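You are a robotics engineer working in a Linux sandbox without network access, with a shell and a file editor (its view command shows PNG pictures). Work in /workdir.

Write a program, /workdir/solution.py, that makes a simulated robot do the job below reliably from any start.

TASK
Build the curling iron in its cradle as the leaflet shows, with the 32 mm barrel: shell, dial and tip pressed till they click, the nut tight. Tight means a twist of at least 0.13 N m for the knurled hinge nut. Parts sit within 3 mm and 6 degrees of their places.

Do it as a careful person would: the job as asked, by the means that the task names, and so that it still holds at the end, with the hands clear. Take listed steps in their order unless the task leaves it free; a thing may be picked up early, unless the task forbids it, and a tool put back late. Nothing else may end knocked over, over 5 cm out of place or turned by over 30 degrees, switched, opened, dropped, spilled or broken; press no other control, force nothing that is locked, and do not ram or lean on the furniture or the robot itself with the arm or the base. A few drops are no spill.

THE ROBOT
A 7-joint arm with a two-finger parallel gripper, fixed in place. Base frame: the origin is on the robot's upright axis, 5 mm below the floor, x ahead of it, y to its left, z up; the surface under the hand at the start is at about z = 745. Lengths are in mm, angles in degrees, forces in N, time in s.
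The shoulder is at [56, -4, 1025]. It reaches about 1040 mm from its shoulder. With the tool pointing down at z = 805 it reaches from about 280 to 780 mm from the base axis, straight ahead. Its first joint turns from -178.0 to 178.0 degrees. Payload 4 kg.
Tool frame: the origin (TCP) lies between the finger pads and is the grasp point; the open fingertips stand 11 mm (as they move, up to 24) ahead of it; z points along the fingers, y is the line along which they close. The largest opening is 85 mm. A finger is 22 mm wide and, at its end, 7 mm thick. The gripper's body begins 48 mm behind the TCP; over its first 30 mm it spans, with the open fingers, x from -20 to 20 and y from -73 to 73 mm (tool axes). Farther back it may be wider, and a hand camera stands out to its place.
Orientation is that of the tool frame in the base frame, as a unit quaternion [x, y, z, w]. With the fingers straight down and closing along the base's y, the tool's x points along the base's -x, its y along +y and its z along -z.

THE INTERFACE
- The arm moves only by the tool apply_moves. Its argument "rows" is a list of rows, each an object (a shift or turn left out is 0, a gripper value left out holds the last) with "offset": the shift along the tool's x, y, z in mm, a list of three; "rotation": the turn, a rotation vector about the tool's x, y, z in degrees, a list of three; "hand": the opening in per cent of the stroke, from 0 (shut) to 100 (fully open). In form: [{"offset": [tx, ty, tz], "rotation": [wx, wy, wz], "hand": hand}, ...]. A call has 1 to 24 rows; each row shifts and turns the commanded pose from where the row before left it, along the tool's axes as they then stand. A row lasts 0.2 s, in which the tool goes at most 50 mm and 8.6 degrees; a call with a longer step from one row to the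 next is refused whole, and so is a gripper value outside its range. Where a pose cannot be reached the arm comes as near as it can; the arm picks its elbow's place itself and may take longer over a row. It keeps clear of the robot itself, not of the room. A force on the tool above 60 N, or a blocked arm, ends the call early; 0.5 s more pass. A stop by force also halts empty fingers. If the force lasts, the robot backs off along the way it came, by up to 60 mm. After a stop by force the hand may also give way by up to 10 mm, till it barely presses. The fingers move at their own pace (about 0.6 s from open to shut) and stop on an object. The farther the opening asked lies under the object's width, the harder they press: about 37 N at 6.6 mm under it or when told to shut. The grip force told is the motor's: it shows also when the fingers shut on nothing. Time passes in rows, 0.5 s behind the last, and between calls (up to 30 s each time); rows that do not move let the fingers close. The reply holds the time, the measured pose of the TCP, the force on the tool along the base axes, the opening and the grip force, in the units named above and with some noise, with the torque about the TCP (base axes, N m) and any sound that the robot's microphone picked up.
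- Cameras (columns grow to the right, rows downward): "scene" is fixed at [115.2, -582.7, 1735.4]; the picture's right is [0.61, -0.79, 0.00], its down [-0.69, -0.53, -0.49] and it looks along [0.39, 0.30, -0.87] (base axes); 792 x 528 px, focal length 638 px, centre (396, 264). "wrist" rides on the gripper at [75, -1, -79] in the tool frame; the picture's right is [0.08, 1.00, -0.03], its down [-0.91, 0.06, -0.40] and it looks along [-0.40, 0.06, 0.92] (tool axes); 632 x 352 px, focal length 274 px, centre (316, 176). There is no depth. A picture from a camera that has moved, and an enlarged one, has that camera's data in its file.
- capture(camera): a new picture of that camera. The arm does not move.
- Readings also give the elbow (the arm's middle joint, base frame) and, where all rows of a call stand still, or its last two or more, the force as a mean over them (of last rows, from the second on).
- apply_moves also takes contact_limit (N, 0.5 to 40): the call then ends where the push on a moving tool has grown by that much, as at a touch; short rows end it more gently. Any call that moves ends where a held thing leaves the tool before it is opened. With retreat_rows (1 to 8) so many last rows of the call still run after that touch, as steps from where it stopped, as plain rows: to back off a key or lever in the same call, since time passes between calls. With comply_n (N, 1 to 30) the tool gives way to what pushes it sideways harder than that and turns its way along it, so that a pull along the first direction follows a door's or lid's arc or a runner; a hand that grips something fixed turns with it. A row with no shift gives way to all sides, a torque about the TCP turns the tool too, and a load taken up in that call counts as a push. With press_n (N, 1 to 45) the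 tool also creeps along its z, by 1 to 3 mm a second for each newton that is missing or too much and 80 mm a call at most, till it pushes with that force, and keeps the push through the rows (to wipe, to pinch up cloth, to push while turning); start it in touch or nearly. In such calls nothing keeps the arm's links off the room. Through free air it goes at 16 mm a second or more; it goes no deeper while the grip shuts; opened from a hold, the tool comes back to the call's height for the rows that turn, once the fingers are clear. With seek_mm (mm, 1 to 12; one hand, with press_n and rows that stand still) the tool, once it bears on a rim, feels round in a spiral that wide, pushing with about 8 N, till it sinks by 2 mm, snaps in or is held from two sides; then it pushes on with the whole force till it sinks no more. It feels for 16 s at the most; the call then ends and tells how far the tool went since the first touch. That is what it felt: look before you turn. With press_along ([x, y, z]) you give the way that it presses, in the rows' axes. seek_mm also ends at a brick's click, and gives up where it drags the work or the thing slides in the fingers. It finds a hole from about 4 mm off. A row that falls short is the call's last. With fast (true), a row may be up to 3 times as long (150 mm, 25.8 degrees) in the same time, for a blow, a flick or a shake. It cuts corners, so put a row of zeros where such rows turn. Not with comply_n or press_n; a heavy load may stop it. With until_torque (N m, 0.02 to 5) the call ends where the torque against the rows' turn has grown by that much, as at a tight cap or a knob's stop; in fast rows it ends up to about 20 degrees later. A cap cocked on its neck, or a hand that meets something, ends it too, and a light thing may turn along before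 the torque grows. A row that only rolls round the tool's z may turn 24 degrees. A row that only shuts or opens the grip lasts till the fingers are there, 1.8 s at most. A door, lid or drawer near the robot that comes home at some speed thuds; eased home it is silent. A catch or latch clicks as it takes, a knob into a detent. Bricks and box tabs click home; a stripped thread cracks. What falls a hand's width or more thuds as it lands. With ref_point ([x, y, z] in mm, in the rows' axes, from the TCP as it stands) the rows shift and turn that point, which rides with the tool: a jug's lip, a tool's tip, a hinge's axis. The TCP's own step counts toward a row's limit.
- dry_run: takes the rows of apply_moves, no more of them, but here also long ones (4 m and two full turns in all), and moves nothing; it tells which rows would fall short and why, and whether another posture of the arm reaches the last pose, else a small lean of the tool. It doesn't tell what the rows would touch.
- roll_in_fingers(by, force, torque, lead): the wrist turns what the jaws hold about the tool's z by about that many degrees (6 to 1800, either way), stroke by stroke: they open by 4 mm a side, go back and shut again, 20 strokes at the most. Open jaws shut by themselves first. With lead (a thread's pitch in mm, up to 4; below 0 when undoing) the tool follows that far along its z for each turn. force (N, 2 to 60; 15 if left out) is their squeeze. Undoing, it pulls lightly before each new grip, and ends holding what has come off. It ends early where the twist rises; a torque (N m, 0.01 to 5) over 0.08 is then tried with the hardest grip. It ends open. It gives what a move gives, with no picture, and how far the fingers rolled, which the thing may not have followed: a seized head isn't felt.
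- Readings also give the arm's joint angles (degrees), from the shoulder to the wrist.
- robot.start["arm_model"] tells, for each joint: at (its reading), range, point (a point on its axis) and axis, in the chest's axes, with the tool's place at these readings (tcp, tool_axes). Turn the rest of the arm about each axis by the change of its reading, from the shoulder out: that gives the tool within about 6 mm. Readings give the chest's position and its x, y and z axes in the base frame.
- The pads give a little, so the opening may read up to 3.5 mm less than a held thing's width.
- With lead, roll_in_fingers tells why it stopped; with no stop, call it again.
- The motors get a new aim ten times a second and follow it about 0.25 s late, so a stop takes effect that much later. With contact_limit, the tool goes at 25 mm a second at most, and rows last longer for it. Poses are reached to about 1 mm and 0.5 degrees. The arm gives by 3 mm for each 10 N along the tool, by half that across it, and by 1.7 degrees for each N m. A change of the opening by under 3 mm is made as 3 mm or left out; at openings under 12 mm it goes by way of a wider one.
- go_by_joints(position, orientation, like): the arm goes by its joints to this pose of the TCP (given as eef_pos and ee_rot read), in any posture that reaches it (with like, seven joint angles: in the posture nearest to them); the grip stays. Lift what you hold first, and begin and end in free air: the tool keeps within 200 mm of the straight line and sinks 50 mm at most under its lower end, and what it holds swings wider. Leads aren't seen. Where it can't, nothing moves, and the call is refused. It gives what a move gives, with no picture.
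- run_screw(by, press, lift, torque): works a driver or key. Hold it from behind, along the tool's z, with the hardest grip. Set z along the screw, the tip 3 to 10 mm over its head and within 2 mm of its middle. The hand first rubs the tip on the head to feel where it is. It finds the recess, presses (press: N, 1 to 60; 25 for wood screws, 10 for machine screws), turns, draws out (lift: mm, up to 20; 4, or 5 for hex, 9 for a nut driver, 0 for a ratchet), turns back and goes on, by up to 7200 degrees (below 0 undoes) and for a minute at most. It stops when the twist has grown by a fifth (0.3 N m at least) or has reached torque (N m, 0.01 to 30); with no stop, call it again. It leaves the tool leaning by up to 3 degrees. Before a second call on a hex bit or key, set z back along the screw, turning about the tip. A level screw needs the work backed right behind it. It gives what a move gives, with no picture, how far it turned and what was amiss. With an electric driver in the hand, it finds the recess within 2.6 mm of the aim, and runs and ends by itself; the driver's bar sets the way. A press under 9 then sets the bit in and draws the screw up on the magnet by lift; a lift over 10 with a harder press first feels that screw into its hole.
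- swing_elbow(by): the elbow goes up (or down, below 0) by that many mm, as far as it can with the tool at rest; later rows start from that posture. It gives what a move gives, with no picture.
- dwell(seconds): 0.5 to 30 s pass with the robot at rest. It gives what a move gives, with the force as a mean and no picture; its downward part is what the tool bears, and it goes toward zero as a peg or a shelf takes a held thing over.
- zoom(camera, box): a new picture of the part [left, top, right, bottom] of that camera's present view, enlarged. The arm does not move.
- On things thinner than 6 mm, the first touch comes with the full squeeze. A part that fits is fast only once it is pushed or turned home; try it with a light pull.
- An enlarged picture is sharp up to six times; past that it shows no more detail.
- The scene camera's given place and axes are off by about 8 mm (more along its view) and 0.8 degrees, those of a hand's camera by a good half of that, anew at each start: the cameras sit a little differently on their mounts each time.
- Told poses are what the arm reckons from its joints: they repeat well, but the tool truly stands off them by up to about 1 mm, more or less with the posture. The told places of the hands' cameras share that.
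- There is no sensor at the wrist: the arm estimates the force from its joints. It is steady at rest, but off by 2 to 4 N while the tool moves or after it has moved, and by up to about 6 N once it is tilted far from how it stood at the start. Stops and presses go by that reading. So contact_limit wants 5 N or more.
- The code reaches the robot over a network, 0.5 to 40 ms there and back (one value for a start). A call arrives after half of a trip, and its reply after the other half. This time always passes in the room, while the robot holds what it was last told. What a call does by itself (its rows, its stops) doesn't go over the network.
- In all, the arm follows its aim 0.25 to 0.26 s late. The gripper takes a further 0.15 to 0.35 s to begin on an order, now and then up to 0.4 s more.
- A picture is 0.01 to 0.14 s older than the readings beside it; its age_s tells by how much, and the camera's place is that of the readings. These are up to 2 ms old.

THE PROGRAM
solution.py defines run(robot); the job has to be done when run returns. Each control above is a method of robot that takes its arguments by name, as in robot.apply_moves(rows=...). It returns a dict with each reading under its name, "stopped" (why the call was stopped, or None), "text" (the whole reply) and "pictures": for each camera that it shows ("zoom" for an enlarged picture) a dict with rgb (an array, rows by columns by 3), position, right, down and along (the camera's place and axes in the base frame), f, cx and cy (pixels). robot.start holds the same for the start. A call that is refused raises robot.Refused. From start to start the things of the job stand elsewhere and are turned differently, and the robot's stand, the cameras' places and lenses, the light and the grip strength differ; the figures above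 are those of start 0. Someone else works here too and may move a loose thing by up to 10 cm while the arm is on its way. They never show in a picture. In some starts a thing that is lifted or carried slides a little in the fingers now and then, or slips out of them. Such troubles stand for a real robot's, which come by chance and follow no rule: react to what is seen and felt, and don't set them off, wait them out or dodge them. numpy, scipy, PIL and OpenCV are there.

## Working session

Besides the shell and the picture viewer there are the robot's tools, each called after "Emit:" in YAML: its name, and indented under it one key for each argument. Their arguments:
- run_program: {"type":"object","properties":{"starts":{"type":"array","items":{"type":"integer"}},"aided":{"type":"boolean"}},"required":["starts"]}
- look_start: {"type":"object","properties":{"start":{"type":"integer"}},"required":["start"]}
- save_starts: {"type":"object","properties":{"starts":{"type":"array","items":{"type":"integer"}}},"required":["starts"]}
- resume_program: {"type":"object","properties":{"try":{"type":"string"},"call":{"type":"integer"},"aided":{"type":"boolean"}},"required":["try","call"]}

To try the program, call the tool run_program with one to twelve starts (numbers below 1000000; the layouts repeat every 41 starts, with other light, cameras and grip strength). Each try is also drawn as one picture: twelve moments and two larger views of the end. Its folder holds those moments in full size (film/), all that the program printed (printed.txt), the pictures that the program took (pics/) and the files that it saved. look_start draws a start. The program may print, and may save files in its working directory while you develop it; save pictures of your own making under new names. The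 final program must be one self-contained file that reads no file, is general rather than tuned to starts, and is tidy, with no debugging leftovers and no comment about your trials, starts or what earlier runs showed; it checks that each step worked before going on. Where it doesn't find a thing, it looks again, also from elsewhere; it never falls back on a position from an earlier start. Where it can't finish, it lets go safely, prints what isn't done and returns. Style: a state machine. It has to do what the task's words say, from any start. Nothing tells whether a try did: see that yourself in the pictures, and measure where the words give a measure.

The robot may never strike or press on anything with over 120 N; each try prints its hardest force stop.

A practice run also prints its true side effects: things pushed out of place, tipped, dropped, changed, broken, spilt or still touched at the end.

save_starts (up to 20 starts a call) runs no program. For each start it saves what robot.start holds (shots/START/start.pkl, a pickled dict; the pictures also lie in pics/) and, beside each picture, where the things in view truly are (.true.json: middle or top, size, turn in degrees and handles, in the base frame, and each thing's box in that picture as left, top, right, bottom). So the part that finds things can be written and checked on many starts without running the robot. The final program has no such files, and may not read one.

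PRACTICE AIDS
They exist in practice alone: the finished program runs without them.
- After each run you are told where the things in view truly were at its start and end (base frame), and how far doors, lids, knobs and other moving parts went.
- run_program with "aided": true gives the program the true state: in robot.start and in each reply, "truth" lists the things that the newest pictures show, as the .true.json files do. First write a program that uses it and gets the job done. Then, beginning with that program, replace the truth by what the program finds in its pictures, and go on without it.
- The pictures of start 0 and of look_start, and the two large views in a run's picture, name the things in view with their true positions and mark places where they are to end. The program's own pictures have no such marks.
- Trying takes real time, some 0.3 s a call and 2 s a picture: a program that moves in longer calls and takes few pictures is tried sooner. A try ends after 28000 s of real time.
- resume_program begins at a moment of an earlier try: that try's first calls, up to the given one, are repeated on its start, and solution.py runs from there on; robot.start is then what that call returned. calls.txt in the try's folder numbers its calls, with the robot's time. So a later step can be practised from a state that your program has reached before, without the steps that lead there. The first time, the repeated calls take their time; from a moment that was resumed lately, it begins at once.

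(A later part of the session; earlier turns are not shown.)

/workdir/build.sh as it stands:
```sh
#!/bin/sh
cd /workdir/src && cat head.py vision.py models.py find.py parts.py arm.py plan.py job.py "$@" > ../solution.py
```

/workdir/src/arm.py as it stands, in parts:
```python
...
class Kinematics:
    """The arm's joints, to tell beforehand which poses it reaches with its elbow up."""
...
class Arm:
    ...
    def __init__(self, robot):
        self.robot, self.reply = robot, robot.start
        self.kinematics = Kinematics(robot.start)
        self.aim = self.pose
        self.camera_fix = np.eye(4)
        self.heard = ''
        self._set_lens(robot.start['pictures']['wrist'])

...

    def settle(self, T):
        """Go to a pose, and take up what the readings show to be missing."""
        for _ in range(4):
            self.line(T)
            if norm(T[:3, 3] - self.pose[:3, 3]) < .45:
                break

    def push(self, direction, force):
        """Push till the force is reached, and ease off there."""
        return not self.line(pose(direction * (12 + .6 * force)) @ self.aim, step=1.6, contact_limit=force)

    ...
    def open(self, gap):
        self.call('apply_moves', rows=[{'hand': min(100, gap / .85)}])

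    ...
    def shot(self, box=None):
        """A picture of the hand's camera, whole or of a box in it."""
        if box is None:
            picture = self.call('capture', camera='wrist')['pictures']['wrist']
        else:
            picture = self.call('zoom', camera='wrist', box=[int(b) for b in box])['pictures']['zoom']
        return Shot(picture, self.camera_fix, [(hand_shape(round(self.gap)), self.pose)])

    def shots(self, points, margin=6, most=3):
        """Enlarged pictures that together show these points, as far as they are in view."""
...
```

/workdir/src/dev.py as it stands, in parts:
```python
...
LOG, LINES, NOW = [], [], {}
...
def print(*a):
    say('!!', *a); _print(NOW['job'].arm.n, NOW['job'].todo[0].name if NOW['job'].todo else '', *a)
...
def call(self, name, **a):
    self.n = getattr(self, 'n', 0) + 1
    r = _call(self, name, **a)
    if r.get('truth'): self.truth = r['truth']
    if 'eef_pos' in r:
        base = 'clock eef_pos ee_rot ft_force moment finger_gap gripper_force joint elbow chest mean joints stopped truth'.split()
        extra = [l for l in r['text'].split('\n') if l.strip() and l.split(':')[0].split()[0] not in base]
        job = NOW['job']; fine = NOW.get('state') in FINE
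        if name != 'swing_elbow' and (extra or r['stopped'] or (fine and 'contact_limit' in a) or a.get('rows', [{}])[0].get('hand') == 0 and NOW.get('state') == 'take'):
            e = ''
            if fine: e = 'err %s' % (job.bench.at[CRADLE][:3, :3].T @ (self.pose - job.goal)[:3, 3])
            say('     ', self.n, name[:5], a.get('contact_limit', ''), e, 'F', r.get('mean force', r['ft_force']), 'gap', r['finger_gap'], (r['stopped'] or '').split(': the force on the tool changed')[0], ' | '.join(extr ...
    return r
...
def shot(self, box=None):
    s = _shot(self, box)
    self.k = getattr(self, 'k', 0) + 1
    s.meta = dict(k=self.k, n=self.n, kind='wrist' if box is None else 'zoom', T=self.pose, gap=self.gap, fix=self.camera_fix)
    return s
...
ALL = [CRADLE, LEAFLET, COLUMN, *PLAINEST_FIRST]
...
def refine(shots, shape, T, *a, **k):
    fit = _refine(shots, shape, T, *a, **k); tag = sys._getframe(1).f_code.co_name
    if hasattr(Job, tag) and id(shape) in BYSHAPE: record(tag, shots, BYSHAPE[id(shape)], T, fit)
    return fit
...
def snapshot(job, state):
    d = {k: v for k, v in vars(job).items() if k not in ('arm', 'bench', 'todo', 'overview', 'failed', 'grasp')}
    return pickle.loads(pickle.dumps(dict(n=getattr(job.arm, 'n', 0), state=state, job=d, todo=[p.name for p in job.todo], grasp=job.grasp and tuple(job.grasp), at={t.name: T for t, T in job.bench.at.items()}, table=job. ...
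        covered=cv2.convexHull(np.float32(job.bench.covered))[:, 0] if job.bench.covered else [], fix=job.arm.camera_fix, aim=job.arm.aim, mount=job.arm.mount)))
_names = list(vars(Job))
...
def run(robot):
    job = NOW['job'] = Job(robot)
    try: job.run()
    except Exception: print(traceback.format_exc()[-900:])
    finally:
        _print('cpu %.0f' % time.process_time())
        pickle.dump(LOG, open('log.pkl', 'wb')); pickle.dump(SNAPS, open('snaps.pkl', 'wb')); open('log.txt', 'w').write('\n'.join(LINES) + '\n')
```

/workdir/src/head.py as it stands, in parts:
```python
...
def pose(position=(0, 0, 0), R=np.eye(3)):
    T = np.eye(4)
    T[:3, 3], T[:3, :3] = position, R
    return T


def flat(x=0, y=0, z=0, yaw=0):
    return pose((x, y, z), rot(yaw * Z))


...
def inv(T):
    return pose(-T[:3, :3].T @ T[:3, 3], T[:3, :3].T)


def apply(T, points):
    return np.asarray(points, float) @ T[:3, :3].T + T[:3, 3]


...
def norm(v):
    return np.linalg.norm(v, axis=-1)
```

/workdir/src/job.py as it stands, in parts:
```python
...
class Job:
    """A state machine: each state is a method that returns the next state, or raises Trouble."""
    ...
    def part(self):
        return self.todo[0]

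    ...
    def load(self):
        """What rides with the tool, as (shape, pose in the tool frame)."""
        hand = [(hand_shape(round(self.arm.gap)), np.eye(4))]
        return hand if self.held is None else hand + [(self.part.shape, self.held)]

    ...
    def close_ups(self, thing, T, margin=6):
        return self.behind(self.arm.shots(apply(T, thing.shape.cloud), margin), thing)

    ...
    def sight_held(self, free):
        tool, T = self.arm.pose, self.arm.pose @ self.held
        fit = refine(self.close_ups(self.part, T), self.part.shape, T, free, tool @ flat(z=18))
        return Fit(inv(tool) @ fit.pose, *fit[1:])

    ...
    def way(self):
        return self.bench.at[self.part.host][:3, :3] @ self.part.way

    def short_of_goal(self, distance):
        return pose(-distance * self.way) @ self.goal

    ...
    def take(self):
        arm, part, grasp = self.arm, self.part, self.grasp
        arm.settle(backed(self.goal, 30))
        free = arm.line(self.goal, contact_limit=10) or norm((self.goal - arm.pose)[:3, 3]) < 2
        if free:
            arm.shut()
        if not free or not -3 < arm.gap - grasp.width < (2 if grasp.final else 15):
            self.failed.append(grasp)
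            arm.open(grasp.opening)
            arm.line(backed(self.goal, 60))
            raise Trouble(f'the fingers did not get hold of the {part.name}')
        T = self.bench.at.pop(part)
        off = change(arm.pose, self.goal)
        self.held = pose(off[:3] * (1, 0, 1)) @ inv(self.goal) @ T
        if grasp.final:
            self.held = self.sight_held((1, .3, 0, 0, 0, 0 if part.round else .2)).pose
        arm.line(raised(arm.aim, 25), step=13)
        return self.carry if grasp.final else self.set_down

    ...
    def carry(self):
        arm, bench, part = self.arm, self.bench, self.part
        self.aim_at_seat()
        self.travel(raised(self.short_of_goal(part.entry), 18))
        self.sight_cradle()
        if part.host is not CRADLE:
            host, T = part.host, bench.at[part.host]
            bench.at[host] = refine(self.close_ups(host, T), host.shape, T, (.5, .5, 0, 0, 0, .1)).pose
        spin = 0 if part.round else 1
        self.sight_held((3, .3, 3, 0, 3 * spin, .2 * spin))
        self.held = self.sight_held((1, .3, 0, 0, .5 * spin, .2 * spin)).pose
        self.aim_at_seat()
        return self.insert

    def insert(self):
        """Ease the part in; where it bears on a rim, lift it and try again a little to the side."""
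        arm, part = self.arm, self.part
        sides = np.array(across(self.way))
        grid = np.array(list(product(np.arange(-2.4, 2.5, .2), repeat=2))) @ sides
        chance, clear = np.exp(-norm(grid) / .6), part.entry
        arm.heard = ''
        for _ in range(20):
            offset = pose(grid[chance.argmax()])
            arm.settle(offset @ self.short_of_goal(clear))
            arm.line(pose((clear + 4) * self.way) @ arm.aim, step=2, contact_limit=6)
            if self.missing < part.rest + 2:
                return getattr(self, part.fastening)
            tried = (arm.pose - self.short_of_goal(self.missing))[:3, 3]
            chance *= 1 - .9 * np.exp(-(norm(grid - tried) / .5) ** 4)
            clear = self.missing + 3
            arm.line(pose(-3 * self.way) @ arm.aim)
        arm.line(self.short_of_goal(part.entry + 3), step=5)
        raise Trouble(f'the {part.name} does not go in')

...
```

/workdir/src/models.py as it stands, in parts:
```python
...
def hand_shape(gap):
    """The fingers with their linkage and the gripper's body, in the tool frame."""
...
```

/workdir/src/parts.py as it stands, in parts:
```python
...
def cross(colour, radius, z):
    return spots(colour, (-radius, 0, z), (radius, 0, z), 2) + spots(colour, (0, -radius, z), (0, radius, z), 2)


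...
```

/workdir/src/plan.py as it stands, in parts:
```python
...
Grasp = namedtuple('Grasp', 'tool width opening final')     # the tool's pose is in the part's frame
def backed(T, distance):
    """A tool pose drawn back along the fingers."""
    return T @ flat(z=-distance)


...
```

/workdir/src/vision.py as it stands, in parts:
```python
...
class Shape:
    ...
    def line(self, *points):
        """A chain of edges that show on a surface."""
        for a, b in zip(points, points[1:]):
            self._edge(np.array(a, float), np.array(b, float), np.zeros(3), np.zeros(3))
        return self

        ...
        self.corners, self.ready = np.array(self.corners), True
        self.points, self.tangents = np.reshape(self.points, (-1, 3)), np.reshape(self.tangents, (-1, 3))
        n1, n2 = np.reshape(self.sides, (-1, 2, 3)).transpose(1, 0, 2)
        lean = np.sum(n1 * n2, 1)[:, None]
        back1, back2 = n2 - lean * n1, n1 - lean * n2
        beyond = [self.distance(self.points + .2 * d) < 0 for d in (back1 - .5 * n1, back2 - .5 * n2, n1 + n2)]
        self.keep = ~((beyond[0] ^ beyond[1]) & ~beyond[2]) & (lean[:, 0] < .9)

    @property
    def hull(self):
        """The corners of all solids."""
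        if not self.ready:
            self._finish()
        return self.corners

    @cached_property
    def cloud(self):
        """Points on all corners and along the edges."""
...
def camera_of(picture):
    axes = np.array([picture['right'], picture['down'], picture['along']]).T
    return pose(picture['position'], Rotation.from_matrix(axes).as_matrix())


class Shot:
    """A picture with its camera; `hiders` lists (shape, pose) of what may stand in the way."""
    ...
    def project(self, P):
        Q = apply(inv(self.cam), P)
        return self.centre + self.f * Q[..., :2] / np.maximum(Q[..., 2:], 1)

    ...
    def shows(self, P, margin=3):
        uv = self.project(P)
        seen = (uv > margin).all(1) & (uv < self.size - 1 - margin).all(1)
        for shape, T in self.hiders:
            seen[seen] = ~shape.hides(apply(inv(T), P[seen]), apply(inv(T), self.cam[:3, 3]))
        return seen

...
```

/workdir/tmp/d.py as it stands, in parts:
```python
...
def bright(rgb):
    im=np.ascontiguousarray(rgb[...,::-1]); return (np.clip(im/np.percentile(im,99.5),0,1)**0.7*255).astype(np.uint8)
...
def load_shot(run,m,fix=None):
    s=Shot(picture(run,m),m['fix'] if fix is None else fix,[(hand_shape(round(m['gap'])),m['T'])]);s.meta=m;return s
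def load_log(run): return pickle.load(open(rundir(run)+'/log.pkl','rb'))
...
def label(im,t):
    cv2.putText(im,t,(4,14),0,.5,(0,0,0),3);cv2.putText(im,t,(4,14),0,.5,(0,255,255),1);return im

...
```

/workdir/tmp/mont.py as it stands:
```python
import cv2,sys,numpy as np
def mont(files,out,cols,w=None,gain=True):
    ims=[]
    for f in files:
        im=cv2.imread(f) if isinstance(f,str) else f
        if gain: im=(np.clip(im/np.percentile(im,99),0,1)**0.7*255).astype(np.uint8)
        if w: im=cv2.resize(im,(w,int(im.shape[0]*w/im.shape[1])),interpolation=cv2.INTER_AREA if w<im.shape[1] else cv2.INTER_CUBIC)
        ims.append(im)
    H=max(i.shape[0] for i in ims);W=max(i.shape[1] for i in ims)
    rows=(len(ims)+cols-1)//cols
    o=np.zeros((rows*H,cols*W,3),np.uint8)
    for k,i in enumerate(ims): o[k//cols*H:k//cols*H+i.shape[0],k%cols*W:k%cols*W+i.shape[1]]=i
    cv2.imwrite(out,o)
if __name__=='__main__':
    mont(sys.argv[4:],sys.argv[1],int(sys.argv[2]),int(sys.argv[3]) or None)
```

View /workdir/tmp/a.png

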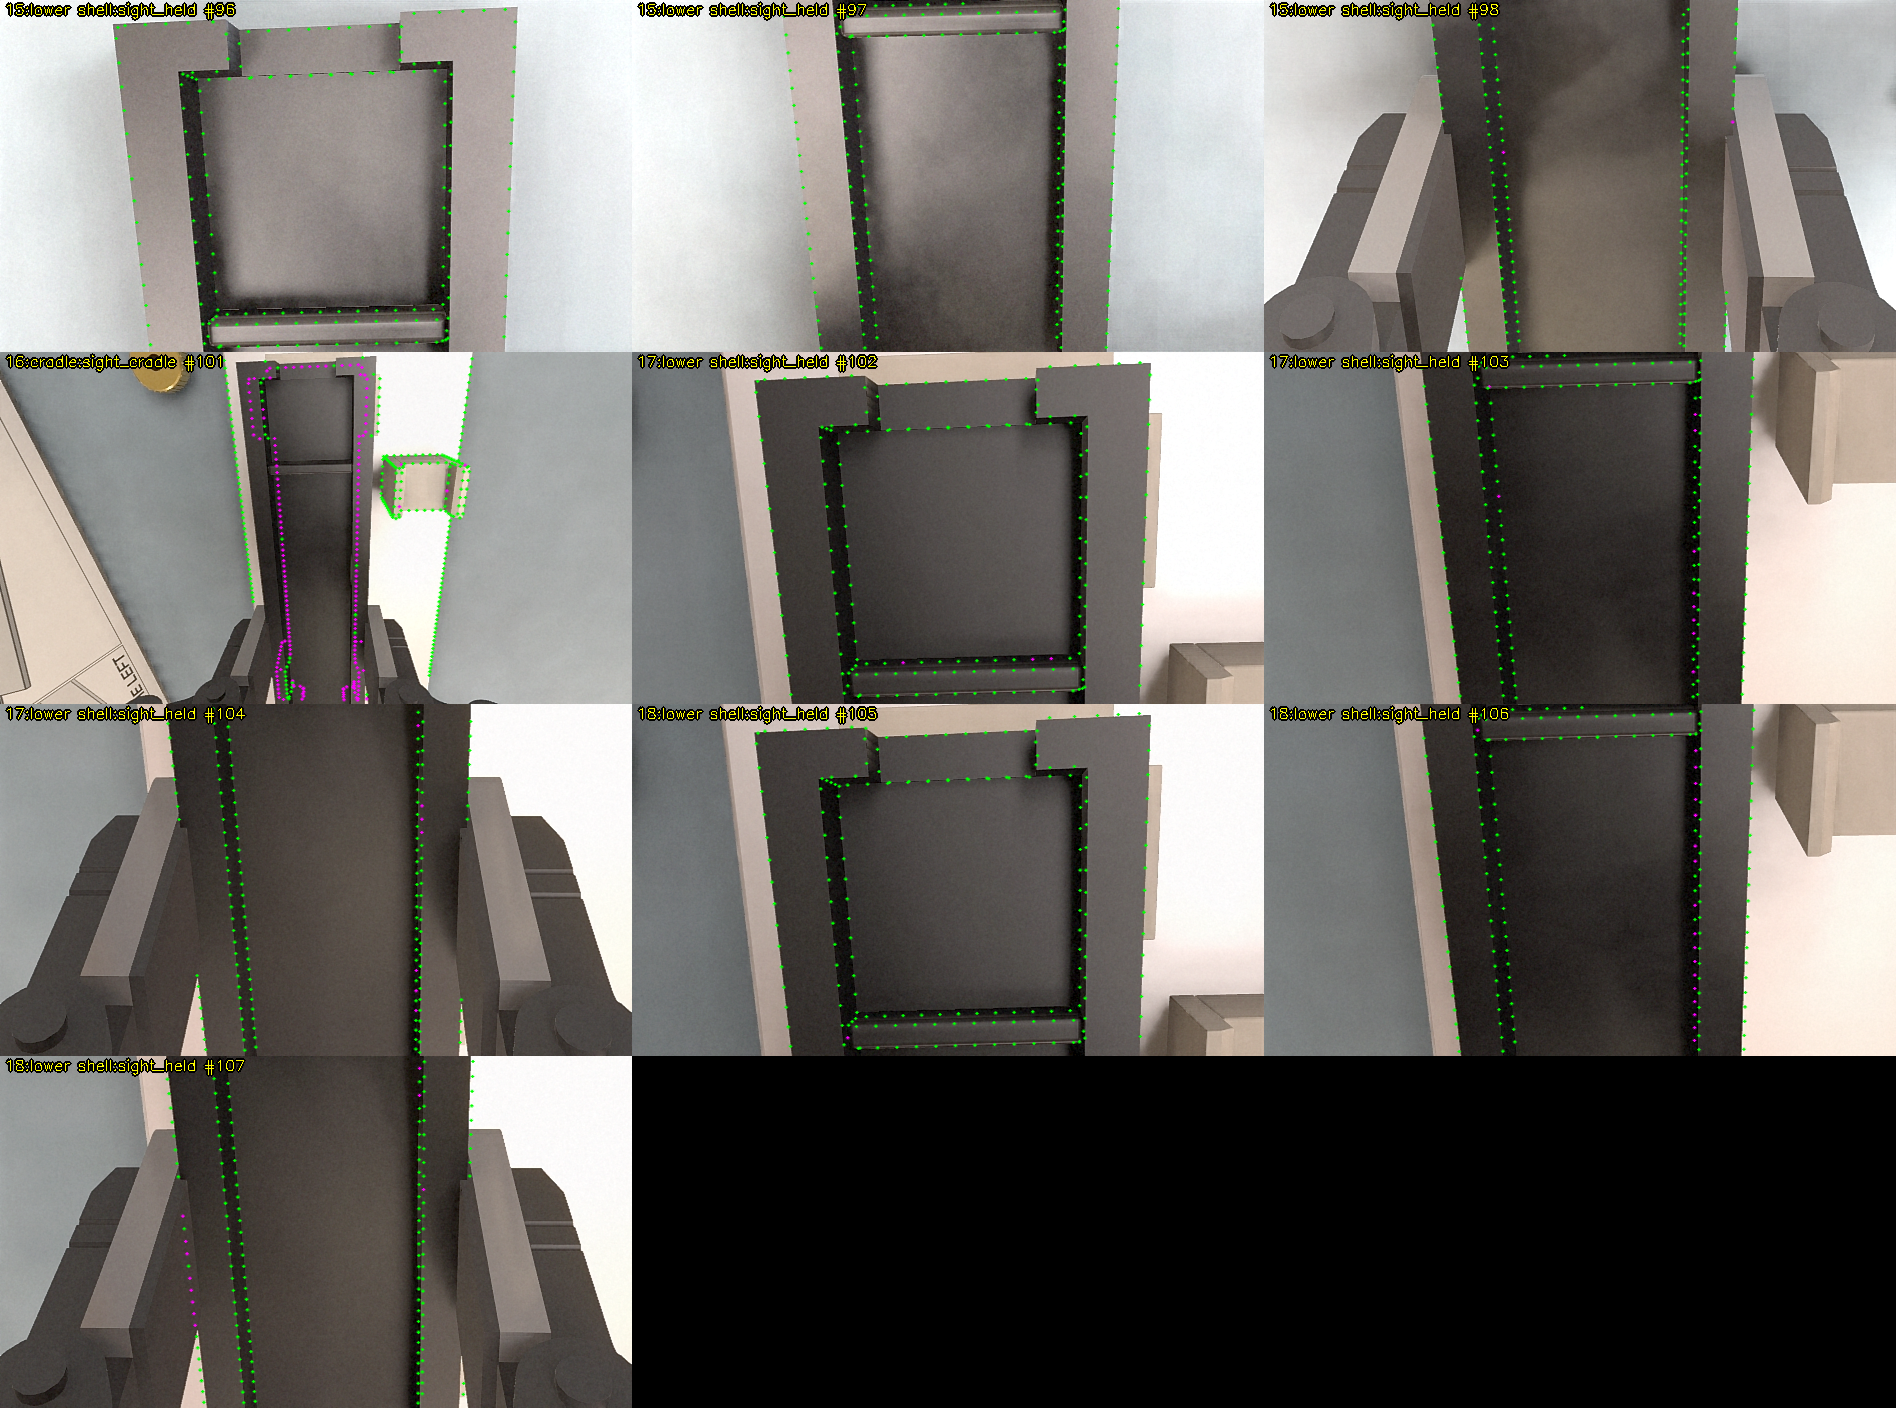

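```bash
cd /workdir && cat > tmp/ed.py <<'E'
def sub(f,*pairs):
    p='/workdir/src/%s.py'%f if '/' not in f else f
    s=open(p).read()
    for a,b in zip(pairs[::2],pairs[1::2]):
        if isinstance(a,tuple):
            i=s.index(a[0]);j=s.index(a[1],i+1) if a[1] else len(s);s=s[:i]+b+s[j:]
        else:
            assert s.count(a)==1,(s.count(a),a);s=s.replace(a,b)
    open(p,'w').write(s)
E
python3 - <<'E'
exec(open('tmp/ed.py').read())
sub('arm',
("        self.robot, self.reply = robot, robot.start","    @property\n    def gap"),
'''        self.robot, self.heard = robot, ''
        self._read(robot.start)
        self.aim = self.pose
        self.kinematics = Kinematics(robot.start)
        picture = robot.start['pictures']['wrist']
        self.lens = dict(picture, rgb=np.zeros_like(picture['rgb']))
        self.mount, self.camera_fix = inv(self.pose) @ camera_of(picture), np.eye(4)

    def _read(self, reply):
        self.reply, self.at_rest = reply, False
        self.pose = pose(reply['eef_pos'], Rotation.from_quat(reply['ee_rot']).as_matrix())

    def call(self, name, **arguments):
        reply = getattr(self.robot, name)(**arguments)
        if name not in ('capture', 'zoom'):
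            self._read(reply)
            self.heard += reply['text']
        return reply

    def rest(self):
        if not self.at_rest:
            self.call('dwell', seconds=.6)
            self.at_rest = True

''',
'''        """A picture of the hand's camera, whole or of a box in it."""
''','''        """A picture of the hand's camera, whole or of a box in it. Its data tell the tool's pose best."""
        self.rest()
''',
'''        return Shot(picture, self.camera_fix, [(hand_shape(round(self.gap)), self.pose)])''',
'''        self.pose = camera_of(picture) @ inv(self.mount)
        return Shot(picture, self.camera_fix, [(hand_shape(round(self.gap)), self.pose)])''',
("    def settle(self, T):","    def push"),
'''    def settle(self, T, way):
        """Go to a pose, and take up what the readings show it to be off across the way."""
        for tolerance in (.25, .3, .35, .4, .5):
            self.line(T)
            if norm(np.cross(way, (T - self.pose)[:3, 3])) < tolerance:
                break

''')
sub('job',
"        tool, T = self.arm.pose, self.arm.pose @ self.held\n        fit = refine(self.close_ups(self.part, T), self.part.shape, T, free, tool @ flat(z=18))",
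"        shots, tool = self.close_ups(self.part, self.arm.pose @ self.held), self.arm.pose\n        for shot in shots:\n            shot.cam = shots[-1].cam\n        if free[4]:\n            refine(shots, self.part.shape, tool @ self.held, (3, .3, 3, 0, 3, .2), tool @ flat(z=18))\n        fit = refine(shots, self.part.shape, tool @ self.held, free, tool @ flat(z=18))",
"        self.sight_held((3, .3, 3, 0, 3 * spin, .2 * spin))\n","",
"arm.settle(backed(self.goal, 30))","arm.settle(backed(self.goal, 30), self.goal[:3, 2])",
("        for _ in range(20):","            tried = "),
'''        for _ in range(25):
            arm.settle(pose(grid[chance.argmax()]) @ self.short_of_goal(clear), self.way)
            arm.line(pose((clear + 4) * self.way) @ arm.aim, step=1.2, contact_limit=6)
            if part.rest + .8 < self.missing < 5:
                arm.push(self.way, 11)
            if self.missing < part.rest + 1.6:
                return getattr(self, part.fastening)
''',
"            clear = self.missing + 3\n            arm.line(pose(-3 * self.way) @ arm.aim)","            clear = self.missing + 2.5\n            arm.line(pose(-2.5 * self.way) @ arm.aim)")
sub('dev',"    if 'eef_pos' in r:\n","    if name not in ('capture', 'zoom'):\n",
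"aim=job.arm.aim, mount=job.arm.mount)","aim=job.arm.aim, mount=job.arm.mount, start=NOW['start'])",
"    job = NOW['job'] = Job(robot)\n    try: job.run()",
'''    S = globals().get('RESUME')
    if S:
        now = robot.start; robot.start = dict(S['start']); robot.start['pictures'] = {'wrist': dict(S['start']['pictures']['wrist'], rgb=np.zeros((352, 632, 3), np.uint8))}
    NOW['start'] = dict(robot.start, truth=None, pictures={'wrist': dict(robot.start['pictures']['wrist'], rgb=None)})
    job = NOW['job'] = Job(robot)
    if S:
        by = {t.name: t for t in ALL}; a = job.arm; a._read(now); a.aim, a.camera_fix, a.n = S['aim'], S['fix'], S['n']
        vars(job).update(S['job']); job.todo = [by[n] for n in S['todo']]; job.grasp = S['grasp'] and Grasp(*S['grasp'])
        job.bench.at = {by[n]: T for n, T in S['at'].items()}; job.bench.table = S['table']; job.bench.covered = list(S['covered'])
        job.find_cradle = getattr(job, S['state'])
    try: job.run()''')
E
cat > tmp/res.py <<'E'
# res.py RUN STATE PARTNAME [k] [extra files]: build a solution that resumes there
import sys,pickle,glob,os,base64,zlib
a=sys.argv[1].split('_');d=glob.glob('/workdir/runs/%03d_'%int(a[0])+('start'+a[1] if len(a)>1 else '*'))[0]
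S=[s for s in pickle.load(open(d+'/snaps.pkl','rb')) if s['state']==sys.argv[2] and sys.argv[3] in (s['todo']+['end'])[0]]
rest=sys.argv[4:];k=int(rest.pop(0)) if rest and rest[0].lstrip('-').isdigit() else 0
S=S[k]
open('/workdir/tmp/_res.py','w').write("\nimport base64,zlib\nRESUME = pickle.loads(zlib.decompress(base64.b64decode(%r)))\n"%base64.b64encode(zlib.compress(pickle.dumps(S))))
os.system('/workdir/build.sh dev.py ../tmp/_res.py '+' '.join('../'+r for r in rest));print(os.path.basename(d),S['n'])
E
./build.sh dev.py
```

```text
(no output)
```

Emit:
run_program:
  starts: [14,2,13,3]
  aided: true

```text
start 14: the program ran to its end; ended at 957 s after 950 calls; force stops 0; side effects: mi button is still touched; picture: runs/023_start14/film.png
truly, at the start (base frame, mm): lower handle shell middle [537.0, -378.0, 763.0], turned -85.0 degrees; medium barrel middle [494.0, 256.0, 755.0], turned 84.0 degrees; control board middle [286.0, -389.0, 756.0], turned -150.0 degrees; cord swivel middle [443.0, -406.0, 747.0], turned 39.0 degrees; power button middle [388.0, 424.0, 748.0], turned -167.0 degrees; iron clamp middle [385.0, -132.0, 752.0], turned 91.0 degrees; upper handle shell middle [301.0, -514.0, 747.0], turned -167.0 degrees; heat dial middle [355.0, -403.0, 745.0], turned 147.0 degrees; knurled hinge nut middle [413.0, 93.0, 745.0], turned 130.0 degrees; cool tip middle [398.0, 364.0, 754.0], turned 175.0 degrees; leaflet middle [785.0, -172.0, 871.0], turned -102.0 degrees
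truly, at the end (base frame, mm): lower handle shell middle [506.0, -147.0, 780.0], turned -97.0 degrees; medium barrel middle [524.0, -3.0, 773.0], turned -96.0 degrees; control board middle [449.0, -134.0, 1005.0], turned -97.0 degrees; cord swivel middle [495.0, -245.0, 771.0], turned -97.0 degrees; power button middle [446.0, -164.0, 1016.0], turned -90.0 degrees; iron clamp middle [385.0, -132.0, 752.0], turned 91.0 degrees; upper handle shell middle [301.0, -514.0, 747.0], turned -167.0 degrees; heat dial middle [355.0, -403.0, 745.0], turned 147.0 degrees; knurled hinge nut middle [413.0, 93.0, 745.0], turned 130.0 degrees; cool tip middle [398.0, 364.0, 754.0], turned 175.0 degrees; leaflet middle [785.0, -172.0, 871.0], turned -102.0 degrees
120 lower shell take_stock: no free way
121 lower shell look_for_part: no free way
462 button insert: the button does not go in
623 button insert: the button does not go in
779 button insert: the button does not go in
949 button insert: the button does not go in
950 button Not done: button, upper shell, dial, clamp, nut, tip
cpu 30

start 2: the program ran to its end; ended at 902 s after 871 calls; force stops 0; side effects: mi button is still touched; picture: runs/023_start2/film.png
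truly, at the start (base frame, mm): lower handle shell middle [357.0, -253.0, 763.0], turned -27.0 degrees; medium barrel middle [485.0, 352.0, 755.0], turned 91.0 degrees; control board middle [376.0, -341.0, 756.0], turned -44.0 degrees; cord swivel middle [512.0, -389.0, 747.0], turned -114.0 degrees; power button middle [462.0, 499.0, 748.0], turned -158.0 degrees; iron clamp middle [307.0, 35.0, 752.0], turned -85.0 degrees; upper handle shell middle [376.0, -559.0, 747.0], turned -157.0 degrees; heat dial middle [439.0, 143.0, 745.0], turned -97.0 degrees; knurled hinge nut middle [588.0, -192.0, 745.0], turned -18.0 degrees; cool tip middle [348.0, 448.0, 754.0], turned -143.0 degrees
truly, at the end (base frame, mm): lower handle shell middle [525.0, -83.0, 780.0], turned -93.0 degrees; medium barrel middle [533.0, 61.0, 773.0], turned -92.0 degrees; control board middle [468.0, -82.0, 999.0], turned -95.0 degrees; cord swivel middle [521.0, -182.0, 771.0], turned -93.0 degrees; power button middle [465.0, -110.0, 1017.0], turned -84.0 degrees; iron clamp middle [307.0, 35.0, 752.0], turned -85.0 degrees; upper handle shell middle [376.0, -559.0, 747.0], turned -157.0 degrees; heat dial middle [439.0, 143.0, 745.0], turned -97.0 degrees; knurled hinge nut middle [588.0, -192.0, 745.0], turned -18.0 degrees; cool tip middle [348.0, 448.0, 754.0], turned -143.0 degrees; leaflet middle [758.0, -151.0, 871.0], turned -82.0 degrees
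398 button insert: the button does not go in
546 button insert: the button does not go in
706 button insert: the button does not go in
870 button insert: the button does not go in
871 button Not done: button, upper shell, dial, clamp, nut, tip
cpu 29

start 13: the program ran to its end; ended at 1223 s after 1014 calls; force stops 0; side effects: none; picture: runs/023_start13/film.png
truly, at the start (base frame, mm): lower handle shell middle [633.0, -328.0, 768.0], turned 108.0 degrees; medium barrel middle [481.0, 297.0, 760.0], turned 92.0 degrees; control board middle [493.0, -420.0, 761.0], turned -99.0 degrees; cord swivel middle [410.0, -252.0, 752.0], turned 65.0 degrees; power button middle [391.0, 455.0, 753.0], turned 41.0 degrees; iron clamp middle [366.0, -20.0, 757.0], turned -60.0 degrees; upper handle shell middle [497.0, -542.0, 752.0], turned 180.0 degrees; heat dial middle [347.0, 187.0, 750.0], turned -146.0 degrees; knurled hinge nut middle [773.0, -424.0, 750.0], turned -66.0 degrees; cool tip middle [336.0, 288.0, 759.0], turned -158.0 degrees
truly, at the end (base frame, mm): lower handle shell middle [544.0, -103.0, 785.0], turned -86.0 degrees; medium barrel middle [533.0, 41.0, 778.0], turned -163.0 degrees; control board middle [612.0, -232.0, 754.0], turned 138.0 degrees; iron clamp middle [523.0, -38.0, 787.0], turned -86.0 degrees; upper handle shell middle [545.0, -117.0, 786.0], turned -86.0 degrees; heat dial middle [544.0, -86.0, 802.0], turned -88.0 degrees; knurled hinge nut middle [538.0, -15.0, 806.0], turned 30.0 degrees; cool tip middle [526.0, 140.0, 778.0], turned -44.0 degrees; thin barrel middle [409.0, 273.0, 758.0], turned 95.0 degrees; leaflet middle [723.0, 38.0, 876.0], turned -86.0 degrees; thick barrel middle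 [552.0, 317.0, 763.0], turned 84.0 degrees
467 button insert: the button does not go in
702 dial NO SNAP
954 tip insert: the tip does not go in
1014  The curling iron is built.
cpu 31

start 3: the program ran to its end; ended at 812 s after 580 calls; force stops 0; side effects: none; picture: runs/023_start3/film.png
truly, at the start (base frame, mm): lower handle shell middle [355.0, -708.0, 757.0], turned -11.0 degrees; medium barrel middle [636.0, -7.0, 749.0], turned 49.0 degrees; control board middle [318.0, -511.0, 750.0], turned -2.0 degrees; cord swivel middle [415.0, -104.0, 741.0], turned -51.0 degrees; power button middle [136.0, -463.0, 742.0], turned 93.0 degrees; iron clamp middle [290.0, -321.0, 746.0], turned -112.0 degrees; upper handle shell middle [463.0, -563.0, 741.0], turned -149.0 degrees; heat dial middle [274.0, -211.0, 739.0], turned -101.0 degrees; knurled hinge nut middle [235.0, -502.0, 739.0], turned -24.0 degrees; cool tip middle [577.0, 169.0, 748.0], turned 156.0 degrees
truly, at the end (base frame, mm): lower handle shell middle [457.0, -376.0, 780.0], turned -123.0 degrees; medium barrel middle [535.0, -254.0, 777.0], turned -34.0 degrees; cord swivel middle [404.0, -459.0, 767.0], turned -123.0 degrees; power button middle [435.0, -414.0, 784.0], turned 151.0 degrees; iron clamp middle [484.0, -292.0, 786.0], turned -134.0 degrees; upper handle shell middle [450.0, -388.0, 780.0], turned -122.0 degrees; heat dial middle [468.0, -364.0, 797.0], turned -124.0 degrees; knurled hinge nut middle [506.0, -305.0, 805.0], turned 103.0 degrees; cool tip middle [590.0, -168.0, 777.0], turned -49.0 degrees; thin barrel middle [600.0, 47.0, 747.0], turned 41.0 degrees; thick barrel middle [753.0, -36.0, 751.0], turned 79.0 degrees
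384 upper shell NO SNAP
573 tip NO SNAP
580  The curling iron is built.
cpu 31
```

```bash
cd /workdir; cat > tmp/lg.sh <<'E'
#!/bin/sh
# lg.sh RUN_START 'from regex' N
d=$(echo $1 | sed 's/_/_start/'); awk "/$2/{f=1} f" /workdir/runs/$d/log.txt | head -${3:-30} | sed 's/stopped in row/r/; s/apply //; s/  */ /g' | cut -c1-150
E
chmod +x tmp/lg.sh; for s in 14 2 13 3; do echo == $s; tmp/lg.sh 023_$s 'TAKE button' 19; done
```

```text
== 14
312 t369 cpu26 TAKE button polar [536. 52. 770. -52. 0. -0.] final True opening 26 width 11.8
 315 F [-0.61, -0.13, 1.96] gap 11.5 
 #57 sight_held button 1 0.93 [-0.58 0.25 -0. 0. -0. -0. ]
318 t374 cpu26 CARRY button 
 #58 sight_cradle cradle 1 0.94 [ 0.03 0.26 0.23 0. -0. -0.04]
 #59 carry board 2 0.97 [ 0.15 0. 0. 0. 0. -0.04]
 #60 sight_held button 1 0.96 [-0.04 -0.04 -0. -0. 0. 0. ]
325 t383 cpu27 INSERT button 
 327 6 err [-0.32 0.44 6.14] F [0.2, 2.2, 3.5] gap 11.5 r 7 
 334 6 err [-0.16 -0.05 6.24] F [-0.3, 0.5, 1.9] gap 11.5 r 8 
 341 6 err [ 1.04 -0.01 6.24] F [1.8, -1.0, 2.0] gap 11.5 r 6 
 347 6 err [0.47 0.63 6.24] F [0.6, -0.8, 1.8] gap 11.5 r 6 
 354 6 err [ 0.14 -0.01 6.14] F [1.0, 0.0, 3.9] gap 11.5 r 6 
 359 6 err [ 0.31 -0.6 6.14] F [-0.1, 1.3, 3.0] gap 11.5 r 5 
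 366 6 err [ 0.21 -0.61 6.34] F [-0.1, -0.5, 2.2] gap 11.5 r 6 
 371 6 err [-0.3 -0.57 6.14] F [1.4, -0.4, 3.0] gap 11.5 r 6 
 376 6 err [-0.46 -0.08 6.24] F [-0.5, -1.0, 3.6] gap 11.5 r 6 
 380 6 err [0.12 0.99 6.24] F [-0.9, 1.0, 4.3] gap 11.5 r 6 
 385 6 err [-0.81 0.38 6.04] F [-1.1, -1.1, 2.5] gap 11.5 r 7 
== 2
274 t332 cpu26 TAKE button polar [641. 51. 770. -51. 0. -0.] final True opening 26 width 11.8
 281 F [-0.44, 0.42, 1.07] gap 11.9 
 #54 sight_held button 1 0.99 [-0.08 0.28 -0. 0. 0. 0. ]
284 t340 cpu26 CARRY button 
 #55 sight_cradle cradle 1 0.98 [-0.27 0.16 -0.14 0. 0. -0.04]
 #56 carry board 2 0.99 [ 0.12 -0.13 0. 0. 0. 0.05]
 #57 sight_held button 1 0.94 [-0.02 0. -0. -0. 0. 0. ]
291 t348 cpu26 INSERT button 
 297 6 err [-0.01 0.01 6.46] F [-1.5, 0.6, -0.1] gap 11.9 r 8 
 304 6 err [-0.1 -0.29 6.56] F [-1.4, 0.7, 0.1] gap 11.9 r 6 
 307 6 err [0.18 0.22 6.56] F [-1.3, 0.0, 0.2] gap 11.9 r 7 
 310 6 err [-0.11 0.11 6.66] F [-2.1, -0.2, 0.7] gap 11.9 r 6 
 314 6 err [0.59 0.04 6.76] F [-0.9, 0.4, 0.6] gap 11.9 r 7 
 319 6 err [-0.41 0.1 6.66] F [-1.5, -1.2, 1.5] gap 11.9 r 8 
 326 6 err [ 0.61 -0.46 6.56] F [-0.8, 0.1, 3.2] gap 11.9 r 6 
 330 6 err [0.67 0.54 6.56] F [0.0, -0.4, 3.3] gap 11.9 r 6 
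 333 6 err [0.16 0.82 6.16] F [0.6, 0.6, 1.1] gap 11.9 r 7 
 337 6 err [ 0.02 -0.59 6.06] F [0.8, -0.2, 2.2] gap 11.9 r 6 
 344 6 err [-0.12 0.31 5.66] F [0.8, -0.5, 1.3] gap 11.9 r 7 
== 13
313 t375 cpu25 TAKE button polar [564. 54. 775. -54. 0. -0.] final True opening 26 width 11.8
 320 F [0.36, 0.7, -0.37] gap 11.5 
 #54 sight_held button 1 0.98 [ 0.16 0.15 -0. -0. 0. 0. ]
323 t384 cpu25 CARRY button 
 #55 sight_cradle cradle 1 1.00 [-0.59 -0.18 -0.09 0. 0. -0.03]
 #56 carry board 2 1.00 [ 0.17 -0.18 0. 0. 0. -0.06]
 #57 sight_held button 1 0.96 [-0.01 -0.14 -0. -0. 0. -0. ]
330 t391 cpu26 INSERT button 
 336 6 err [0.22 0.54 6.69] F [-1.4, 2.4, 2.4] gap 11.5 r 6 
 339 6 err [0.12 0.55 6.79] F [-1.5, 0.7, 2.1] gap 11.5 r 6 
 342 6 err [0.1 0.25 6.69] F [-1.4, 2.8, 0.7] gap 11.5 r 6 
 349 6 err [-0.22 -0.03 7.09] F [-1.3, 0.8, 2.3] gap 11.5 r 6 
 353 6 err [0.4 0.23 6.69] F [0.3, 1.3, 0.2] gap 11.5 r 7 
 358 6 err [0.09 0.05 6.69] F [-0.2, 1.9, 1.9] gap 11.5 r 6 
 361 6 err [ 0.34 -0.57 6.59] F [-1.9, 1.4, 1.7] gap 11.5 r 6 
 367 6 err [-0.02 -0.04 6.79] F [-1.4, 1.9, -0.1] gap 11.5 r 6 
 370 6 err [-0.24 -0.33 6.59] F [-0.4, 0.7, 1.5] gap 11.5 r 6 
 376 6 err [-0.6 0.3 6.69] F [-1.1, 2.2, 2.4] gap 11.5 r 6 
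 379 6 err [-0.3 0.28 6.59] F [-1.6, 1.6, 2.4] gap 11.5 r 6 
== 3
314 t358 cpu28 TAKE button polar [469. -81. 764. 81. 0. 0.] final True opening 26 width 11.8
 321 F [0.64, -3.46, 2.05] gap 11.9 
 #56 sight_held button 1 0.98 [ 0.16 0.19 -0. -0. 0. 0. ]
324 t366 cpu28 CARRY button 
 #57 sight_cradle cradle 1 0.97 [-0.25 0.05 -0.21 0. 0. -0.05]
 #58 carry board 2 0.99 [ 0.12 -0. 0. 0. 0. 0.02]
 #59 sight_held button 1 0.99 [ 0. -0.13 -0. -0. 0. -0. ]
330 t370 cpu28 INSERT button 
 336 6 err [0.46 0.52 4.41] F [-1.7, -1.0, 1.6] gap 11.9 r 9 
 337 11 err [0.61 1.22 0.51] F [-0.9, -1.5, 0.1] gap 11.9 r 9 
337 t378 cpu28 RELEASE button 
340 t381 cpu28 CHECK button 
 #60 sight_cradle cradle 1 0.97 [ 0.21 -0.32 0.08 -0. -0. 0.01]
 #61 check button 1 0.99 [0.18 0.02 0.94 0.26 0.36 0. ]
 #62 check button 1 0.99 [ 0.65 -0.03 0. 0. 0. 0. ]
343 t382 cpu28 APPROACH upper shell 
 #63 sight upper shell 2 0.99 [-0.5 0.15 0.19 -0. -0. 0.02]
 #64 sight upper shell 3 0.99 [ 0.08 0.11 0.15 -0. -0. 0.13]
355 t396 cpu28 TAKE upper shell polar [692. -54. 757. -95. -0. 0.] final True opening 50 width 35.6
```

```bash
cd /workdir && cat > tmp/y8.py <<'E'
exec(open('/workdir/tmp/d.py').read())
ims=[]
for run in ('023_14','023_2','023_13','023_3'):
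    L=load_log(run)
    for i,e in enumerate(L):
        if e['name']=='board' and e['tag'] in('carry','sight','check') and e['part'] in('board','button') and i<62:
            for m in e['shots']:
                s=load_shot(run,m);P=apply(e['T'],[(30.5,0,16)]);uv=s.project(P)[0]
                if s.shows(P,25).all():
                    r=int(9*s.f/norm(P[0]-s.cam[:3,3]))
                    im=cv2.getRectSubPix(bright(s.rgb),(2*r,2*r),tuple(uv));ims.append(label(cv2.resize(im,(300,300),interpolation=cv2.INTER_CUBIC),run+' %d'%i))
mont(ims[:18],'tmp/a.png',6,gain=False)
E
python3 tmp/y8.py;  for s in 14 2; do echo == $s; tmp/lg.sh 023_$s 'INSERT button' 200 | grep -o 'err.*] F\|[A-Z_]* button.*\|#.*' | sed 's/err //; s/ F//' | tr '\n' ' ' | cut -c1-2600; done
```

```text
== 14
INSERT button  [-0.32 0.44 6.14] [-0.16 -0.05 6.24] [ 1.04 -0.01 6.24] [0.47 0.63 6.24] [ 0.14 -0.01 6.14] [ 0.31 -0.6 6.14] [ 0.21 -0.61 6.34] [-0.3 -0.57 6.14] [-0.46 -0.08 6.24] [0.12 0.99 6.24] [-0.81 0.38 6.04] [-0.78 0.08 5.94] [-0.56 -0.1 6.24] [-0.59 -1.51 6.14] [-0.68 -0.81 6.14] [ 1.71 -0.54 6.14] [1.53 0.15 6.14] [1.03 0.09 6.14] [ 1.2 -0.49 6.04] [-0.3 1.14 6.14] [-0.27 -0.87 5.94] [ 0.69 -0.45 5.94] [-0.81 -0.53 5.84] [ 1.46 -0.97 5.94] [ 0.62 -0.66 5.94]  button does not go in RECOVER button  SET_DOWN button  APPROACH button  #61 sight button 1 0.95 [ 0.99 -2.28 -0.02 -0. 0. 0. ] #62 sight button 1 0.98 [-0.13 -0.15 0.01 -0. -0. 0. ] TAKE button polar [572. -10. 770. 106. 0. -0.] final True opening 26 width 11.8 #63 sight_held button 1 0.94 [ 0.21 0.35 0. -0. -0. 0. ] CARRY button  #64 sight_cradle cradle 1 0.94 [ 0.12 0.15 -0.04 0. 0. -0.03] #65 carry board 2 0.99 [ 1.12 0.08 -0. 0. 0. -0.01] #66 sight_held button 1 0.96 [-0.01 0.07 0. 0. 0. 0. ] INSERT button  [0.06 0.3 6.89] [-0.12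 0.18 6.79] [ 0.33 -0.27 6.79] [-0.63 0.22 6.59] [ 0.03 -0.31 6.69] [-0.55 -0.48 6.49] [0.96 0.4 6.69] [0.8 0.89 6.59] [-0.25 0.36 6.49] [ 0.08 -0.7 6.59] [-0.05 0.39 6.69] [-0.15 0.38 6.69] [0.04 0.5 6.49] [ 0.46 -0.46 6.49] [-0.39 0.75 6.49] [ 1.36 -0.45 6.49] [-1.06 0.47 6.19] [0.49 0.95 6.39] [-1.09 -0.14 6.49] [ 0.12 -1. 6.29] [-0.65 -0.49 6.19] [ 0.78 -0.62 6.19] [-0.68 -1.1 6.19] [0.08 1.01 6.19] [-1.09 0.67 6.19]  button does not go in RECOVER button  SET_DOWN button  APPROACH button  #67 sight button 1 0.97 [-0.49 0.71 -0.02 -0. 0. -0. ] #68 sight button 1 0.98 [ 0.08 -0.06 -0. -0. 0. 0. ] TAKE button polar [569. -10. 770. 107. 0. -0.] final True opening 26 width 11.8 #69 sight_held button 1 0.97 [-0.4 0.28 -0. -0. -0. -0. ] CARRY button  #70 sight_cradle cradle 1 0.98 [-0.06 0.21 -0.02 0. -0. -0.02] #71 carry board 2 0.98 [ 0.01 -0.28 0. 0. 0. 0.09] #72 sight_held button 1 0.94 [-0. 0.19 0. 0. 0. -0. ] INSERT button  [-0.08 0.08 6.7 ] [ 0.04 -0.1 6.5 ] [0.82 0.19 6.2 ] [-0.73 -0.39 6.4 ] [0.51 0.25 6.4 ] [-0.01 -0.51 6.3 ] [-0.51 0.34 6.4 ] [0.27 0.53 6.3 ] [ 0.23 -0.79 6.5 ] [ 0.16 -0.19 6.2 ] [ 0.6 -0.54 6. ] [-0.31 0.36 6.4 ] [0.28 0.43 6.4 ] [0.38 0.44 6. ] [0.16 0.62 6. ] [-0.3 -1.45 6. ] [-0. 0.29 6. ] [-0.46 0.74 6.2 ] [-0.92 0.39 5.9 ] [0.34 0.84 6.1 ] [-0.45 -1.07 5.9 ] [1.44 0.06 5.9 ] [1.18 0.53 5.7 ] [-0.17 0.88 5.9 ] [-1.25 -0.25 5.8 ]  button does not go in RECOVER button  SET_DOWN button  APPROACH button  #73 sight button 1 0.95 [-0.27 -0.02 -0. -0. -0. 0. ] #74 sight button 1 0.97 [ 0.41 -0.13 0. -0. -0. 0. ] TAKE button polar [570. -1
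== 2
INSERT button  [-0.01 0.01 6.46] [-0.1 -0.29 6.56] [0.18 0.22 6.56] [-0.11 0.11 6.66] [0.59 0.04 6.76] [-0.41 0.1 6.66] [ 0.61 -0.46 6.56] [0.67 0.54 6.56] [0.16 0.82 6.16] [ 0.02 -0.59 6.06] [-0.12 0.31 5.66] [-0.2 -0.09 5.66] [-0.19 -0.39 5.76] [-0.34 0.8 5.76] [-0.08 -0.59 5.56] [-0.31 0. 5.56] [-0.21 0.01 5.76] [-0.2 -0.09 5.66] [-0.21 0.01 5.76] [-0.21 0.11 5.66] [-0.21 0.11 5.46] [-0.4 -0.2 5.56] [-0.13 0.61 5.46] [-0.42 0.2 5.36] [-0.39 -0.3 5.46]  button does not go in RECOVER button  SET_DOWN button  APPROACH button  #58 sight button 1 1.00 [ 0.6 0.65 -0.01 -0. 0. -0. ] #59 sight button 1 1.00 [-0.13 -0.2 0.01 -0. -0. 0. ] TAKE button polar [359. -26. 770. 103. 0. -0.] final True opening 26 width 11.8 #60 sight_held button 1 0.99 [-0.05 0.21 -0. -0. 0. 0. ] CARRY button  #61 sight_cradle cradle 1 0.97 [ 0.2 0.18 -0.18 0. 0. -0.02] #62 carry board 2 0.98 [ 1.4 -1.31 0. -0. 0. -0.29] #63 sight_held button 1 0.93 [-0. 0.11 -0. -0. 0. 0. ] INSERT button  [-0.06 0.33 6.73] [ 0.07 -0.27 6.73] [-0.44 -0.19 6.83] [0.93 0.57 6.83] [0.54 0.45 6.83] [ 0.26 -0.06 6.73] [-0.26 0.42 6.63] [-0.13 -0.38 6.73] [0.76 0.06 6.73] [ 0.18 -0.47 6.63] [-1.06 0.28 6.73] [0.41 1.15 6.73] [ 0.57 -0.25 6.43] [-0.41 -0.79 6.43] [-0.09 1.22 6.53] [-0.74 -0. 6.43] [-0.01 -0.67 6.33] [ 0.49 -0.65 6.53] [-0.68 0.9 6.53] [-0.92 -0.61 6.23] [1.35 0.18 6.33] [1.65 0.2 6.43] [ 1.46 -0.01 6.23] [ 0.18 -0.57 6.23] [-0.12 -0.58 6.43]  button does not go in RECOVER button  SET_DOWN button  APPROACH button  #64 sight button 1 1.00 [ 0.32 0.08 0. -0. 0. -0. ] #65 sight button 1 0.99 [-0.04 -0.07 0.03 -0. -0. 0. ] TAKE button polar [360. -26. 770. 103. 0. -0.] final True opening 26 width 11.8 #66 sight_held button 1 1.00 [ 0.21 0.23 0. -0. 0. 0. ] CARRY button  #67 sight_cradle cradle 1 0.98 [-0.01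 -0.01 0.12 0. 0. -0.02] #68 carry board 2 0.69 [-0.6 1.69 0. 0. 0. -0.17] #69 sight_held button 1 0.97 [ 0.01 0.11 -0. 0. 0. 0. ] INSERT button  [-0.26 -0.23 11.53] [-0.09 0.48 11.63] [ 0.43 0.1 11.43] [ 0.35 -0.3 11.43] [-0.56 -0.04 11.43] [-0.55 -0.34 11.33] [-0.04 -0.72 6.73] [0.51 0.61 6.83] [-0.79 0.55 7.03] [1.02 0.33 6.83] [1.73 0.06 7.03] [1.43 0.05 6.83] [ 1.15 -0.37 6.53] [ 0.55 -0.39 6.73] [-0. 0.89 6.83] [-0.23 -0.93 6.53] [-1.17 0.03 6.73] [-0.03 -0.92 6.73] [ 0.26 -0.71 6.63] [-0.47 0.06 6.13] [-1.13 -0.76 6.13] [ 0.94 -0.18 6.23] [ 0.75 -0.28 6.03] [-0.2 0.78 6.23] [ 0.66 -0.69 6.33]  button does not go in RECOVER button  SET_DOWN button  APPROACH button  #70 sight button 1 1.00 [-0.45 0.89 -0. -0. 0. 0. ] #71 sight button 1 1.00 [ 0.47 -0.18 0.01 -0. -0. 0. ] TAKE button polar 
```

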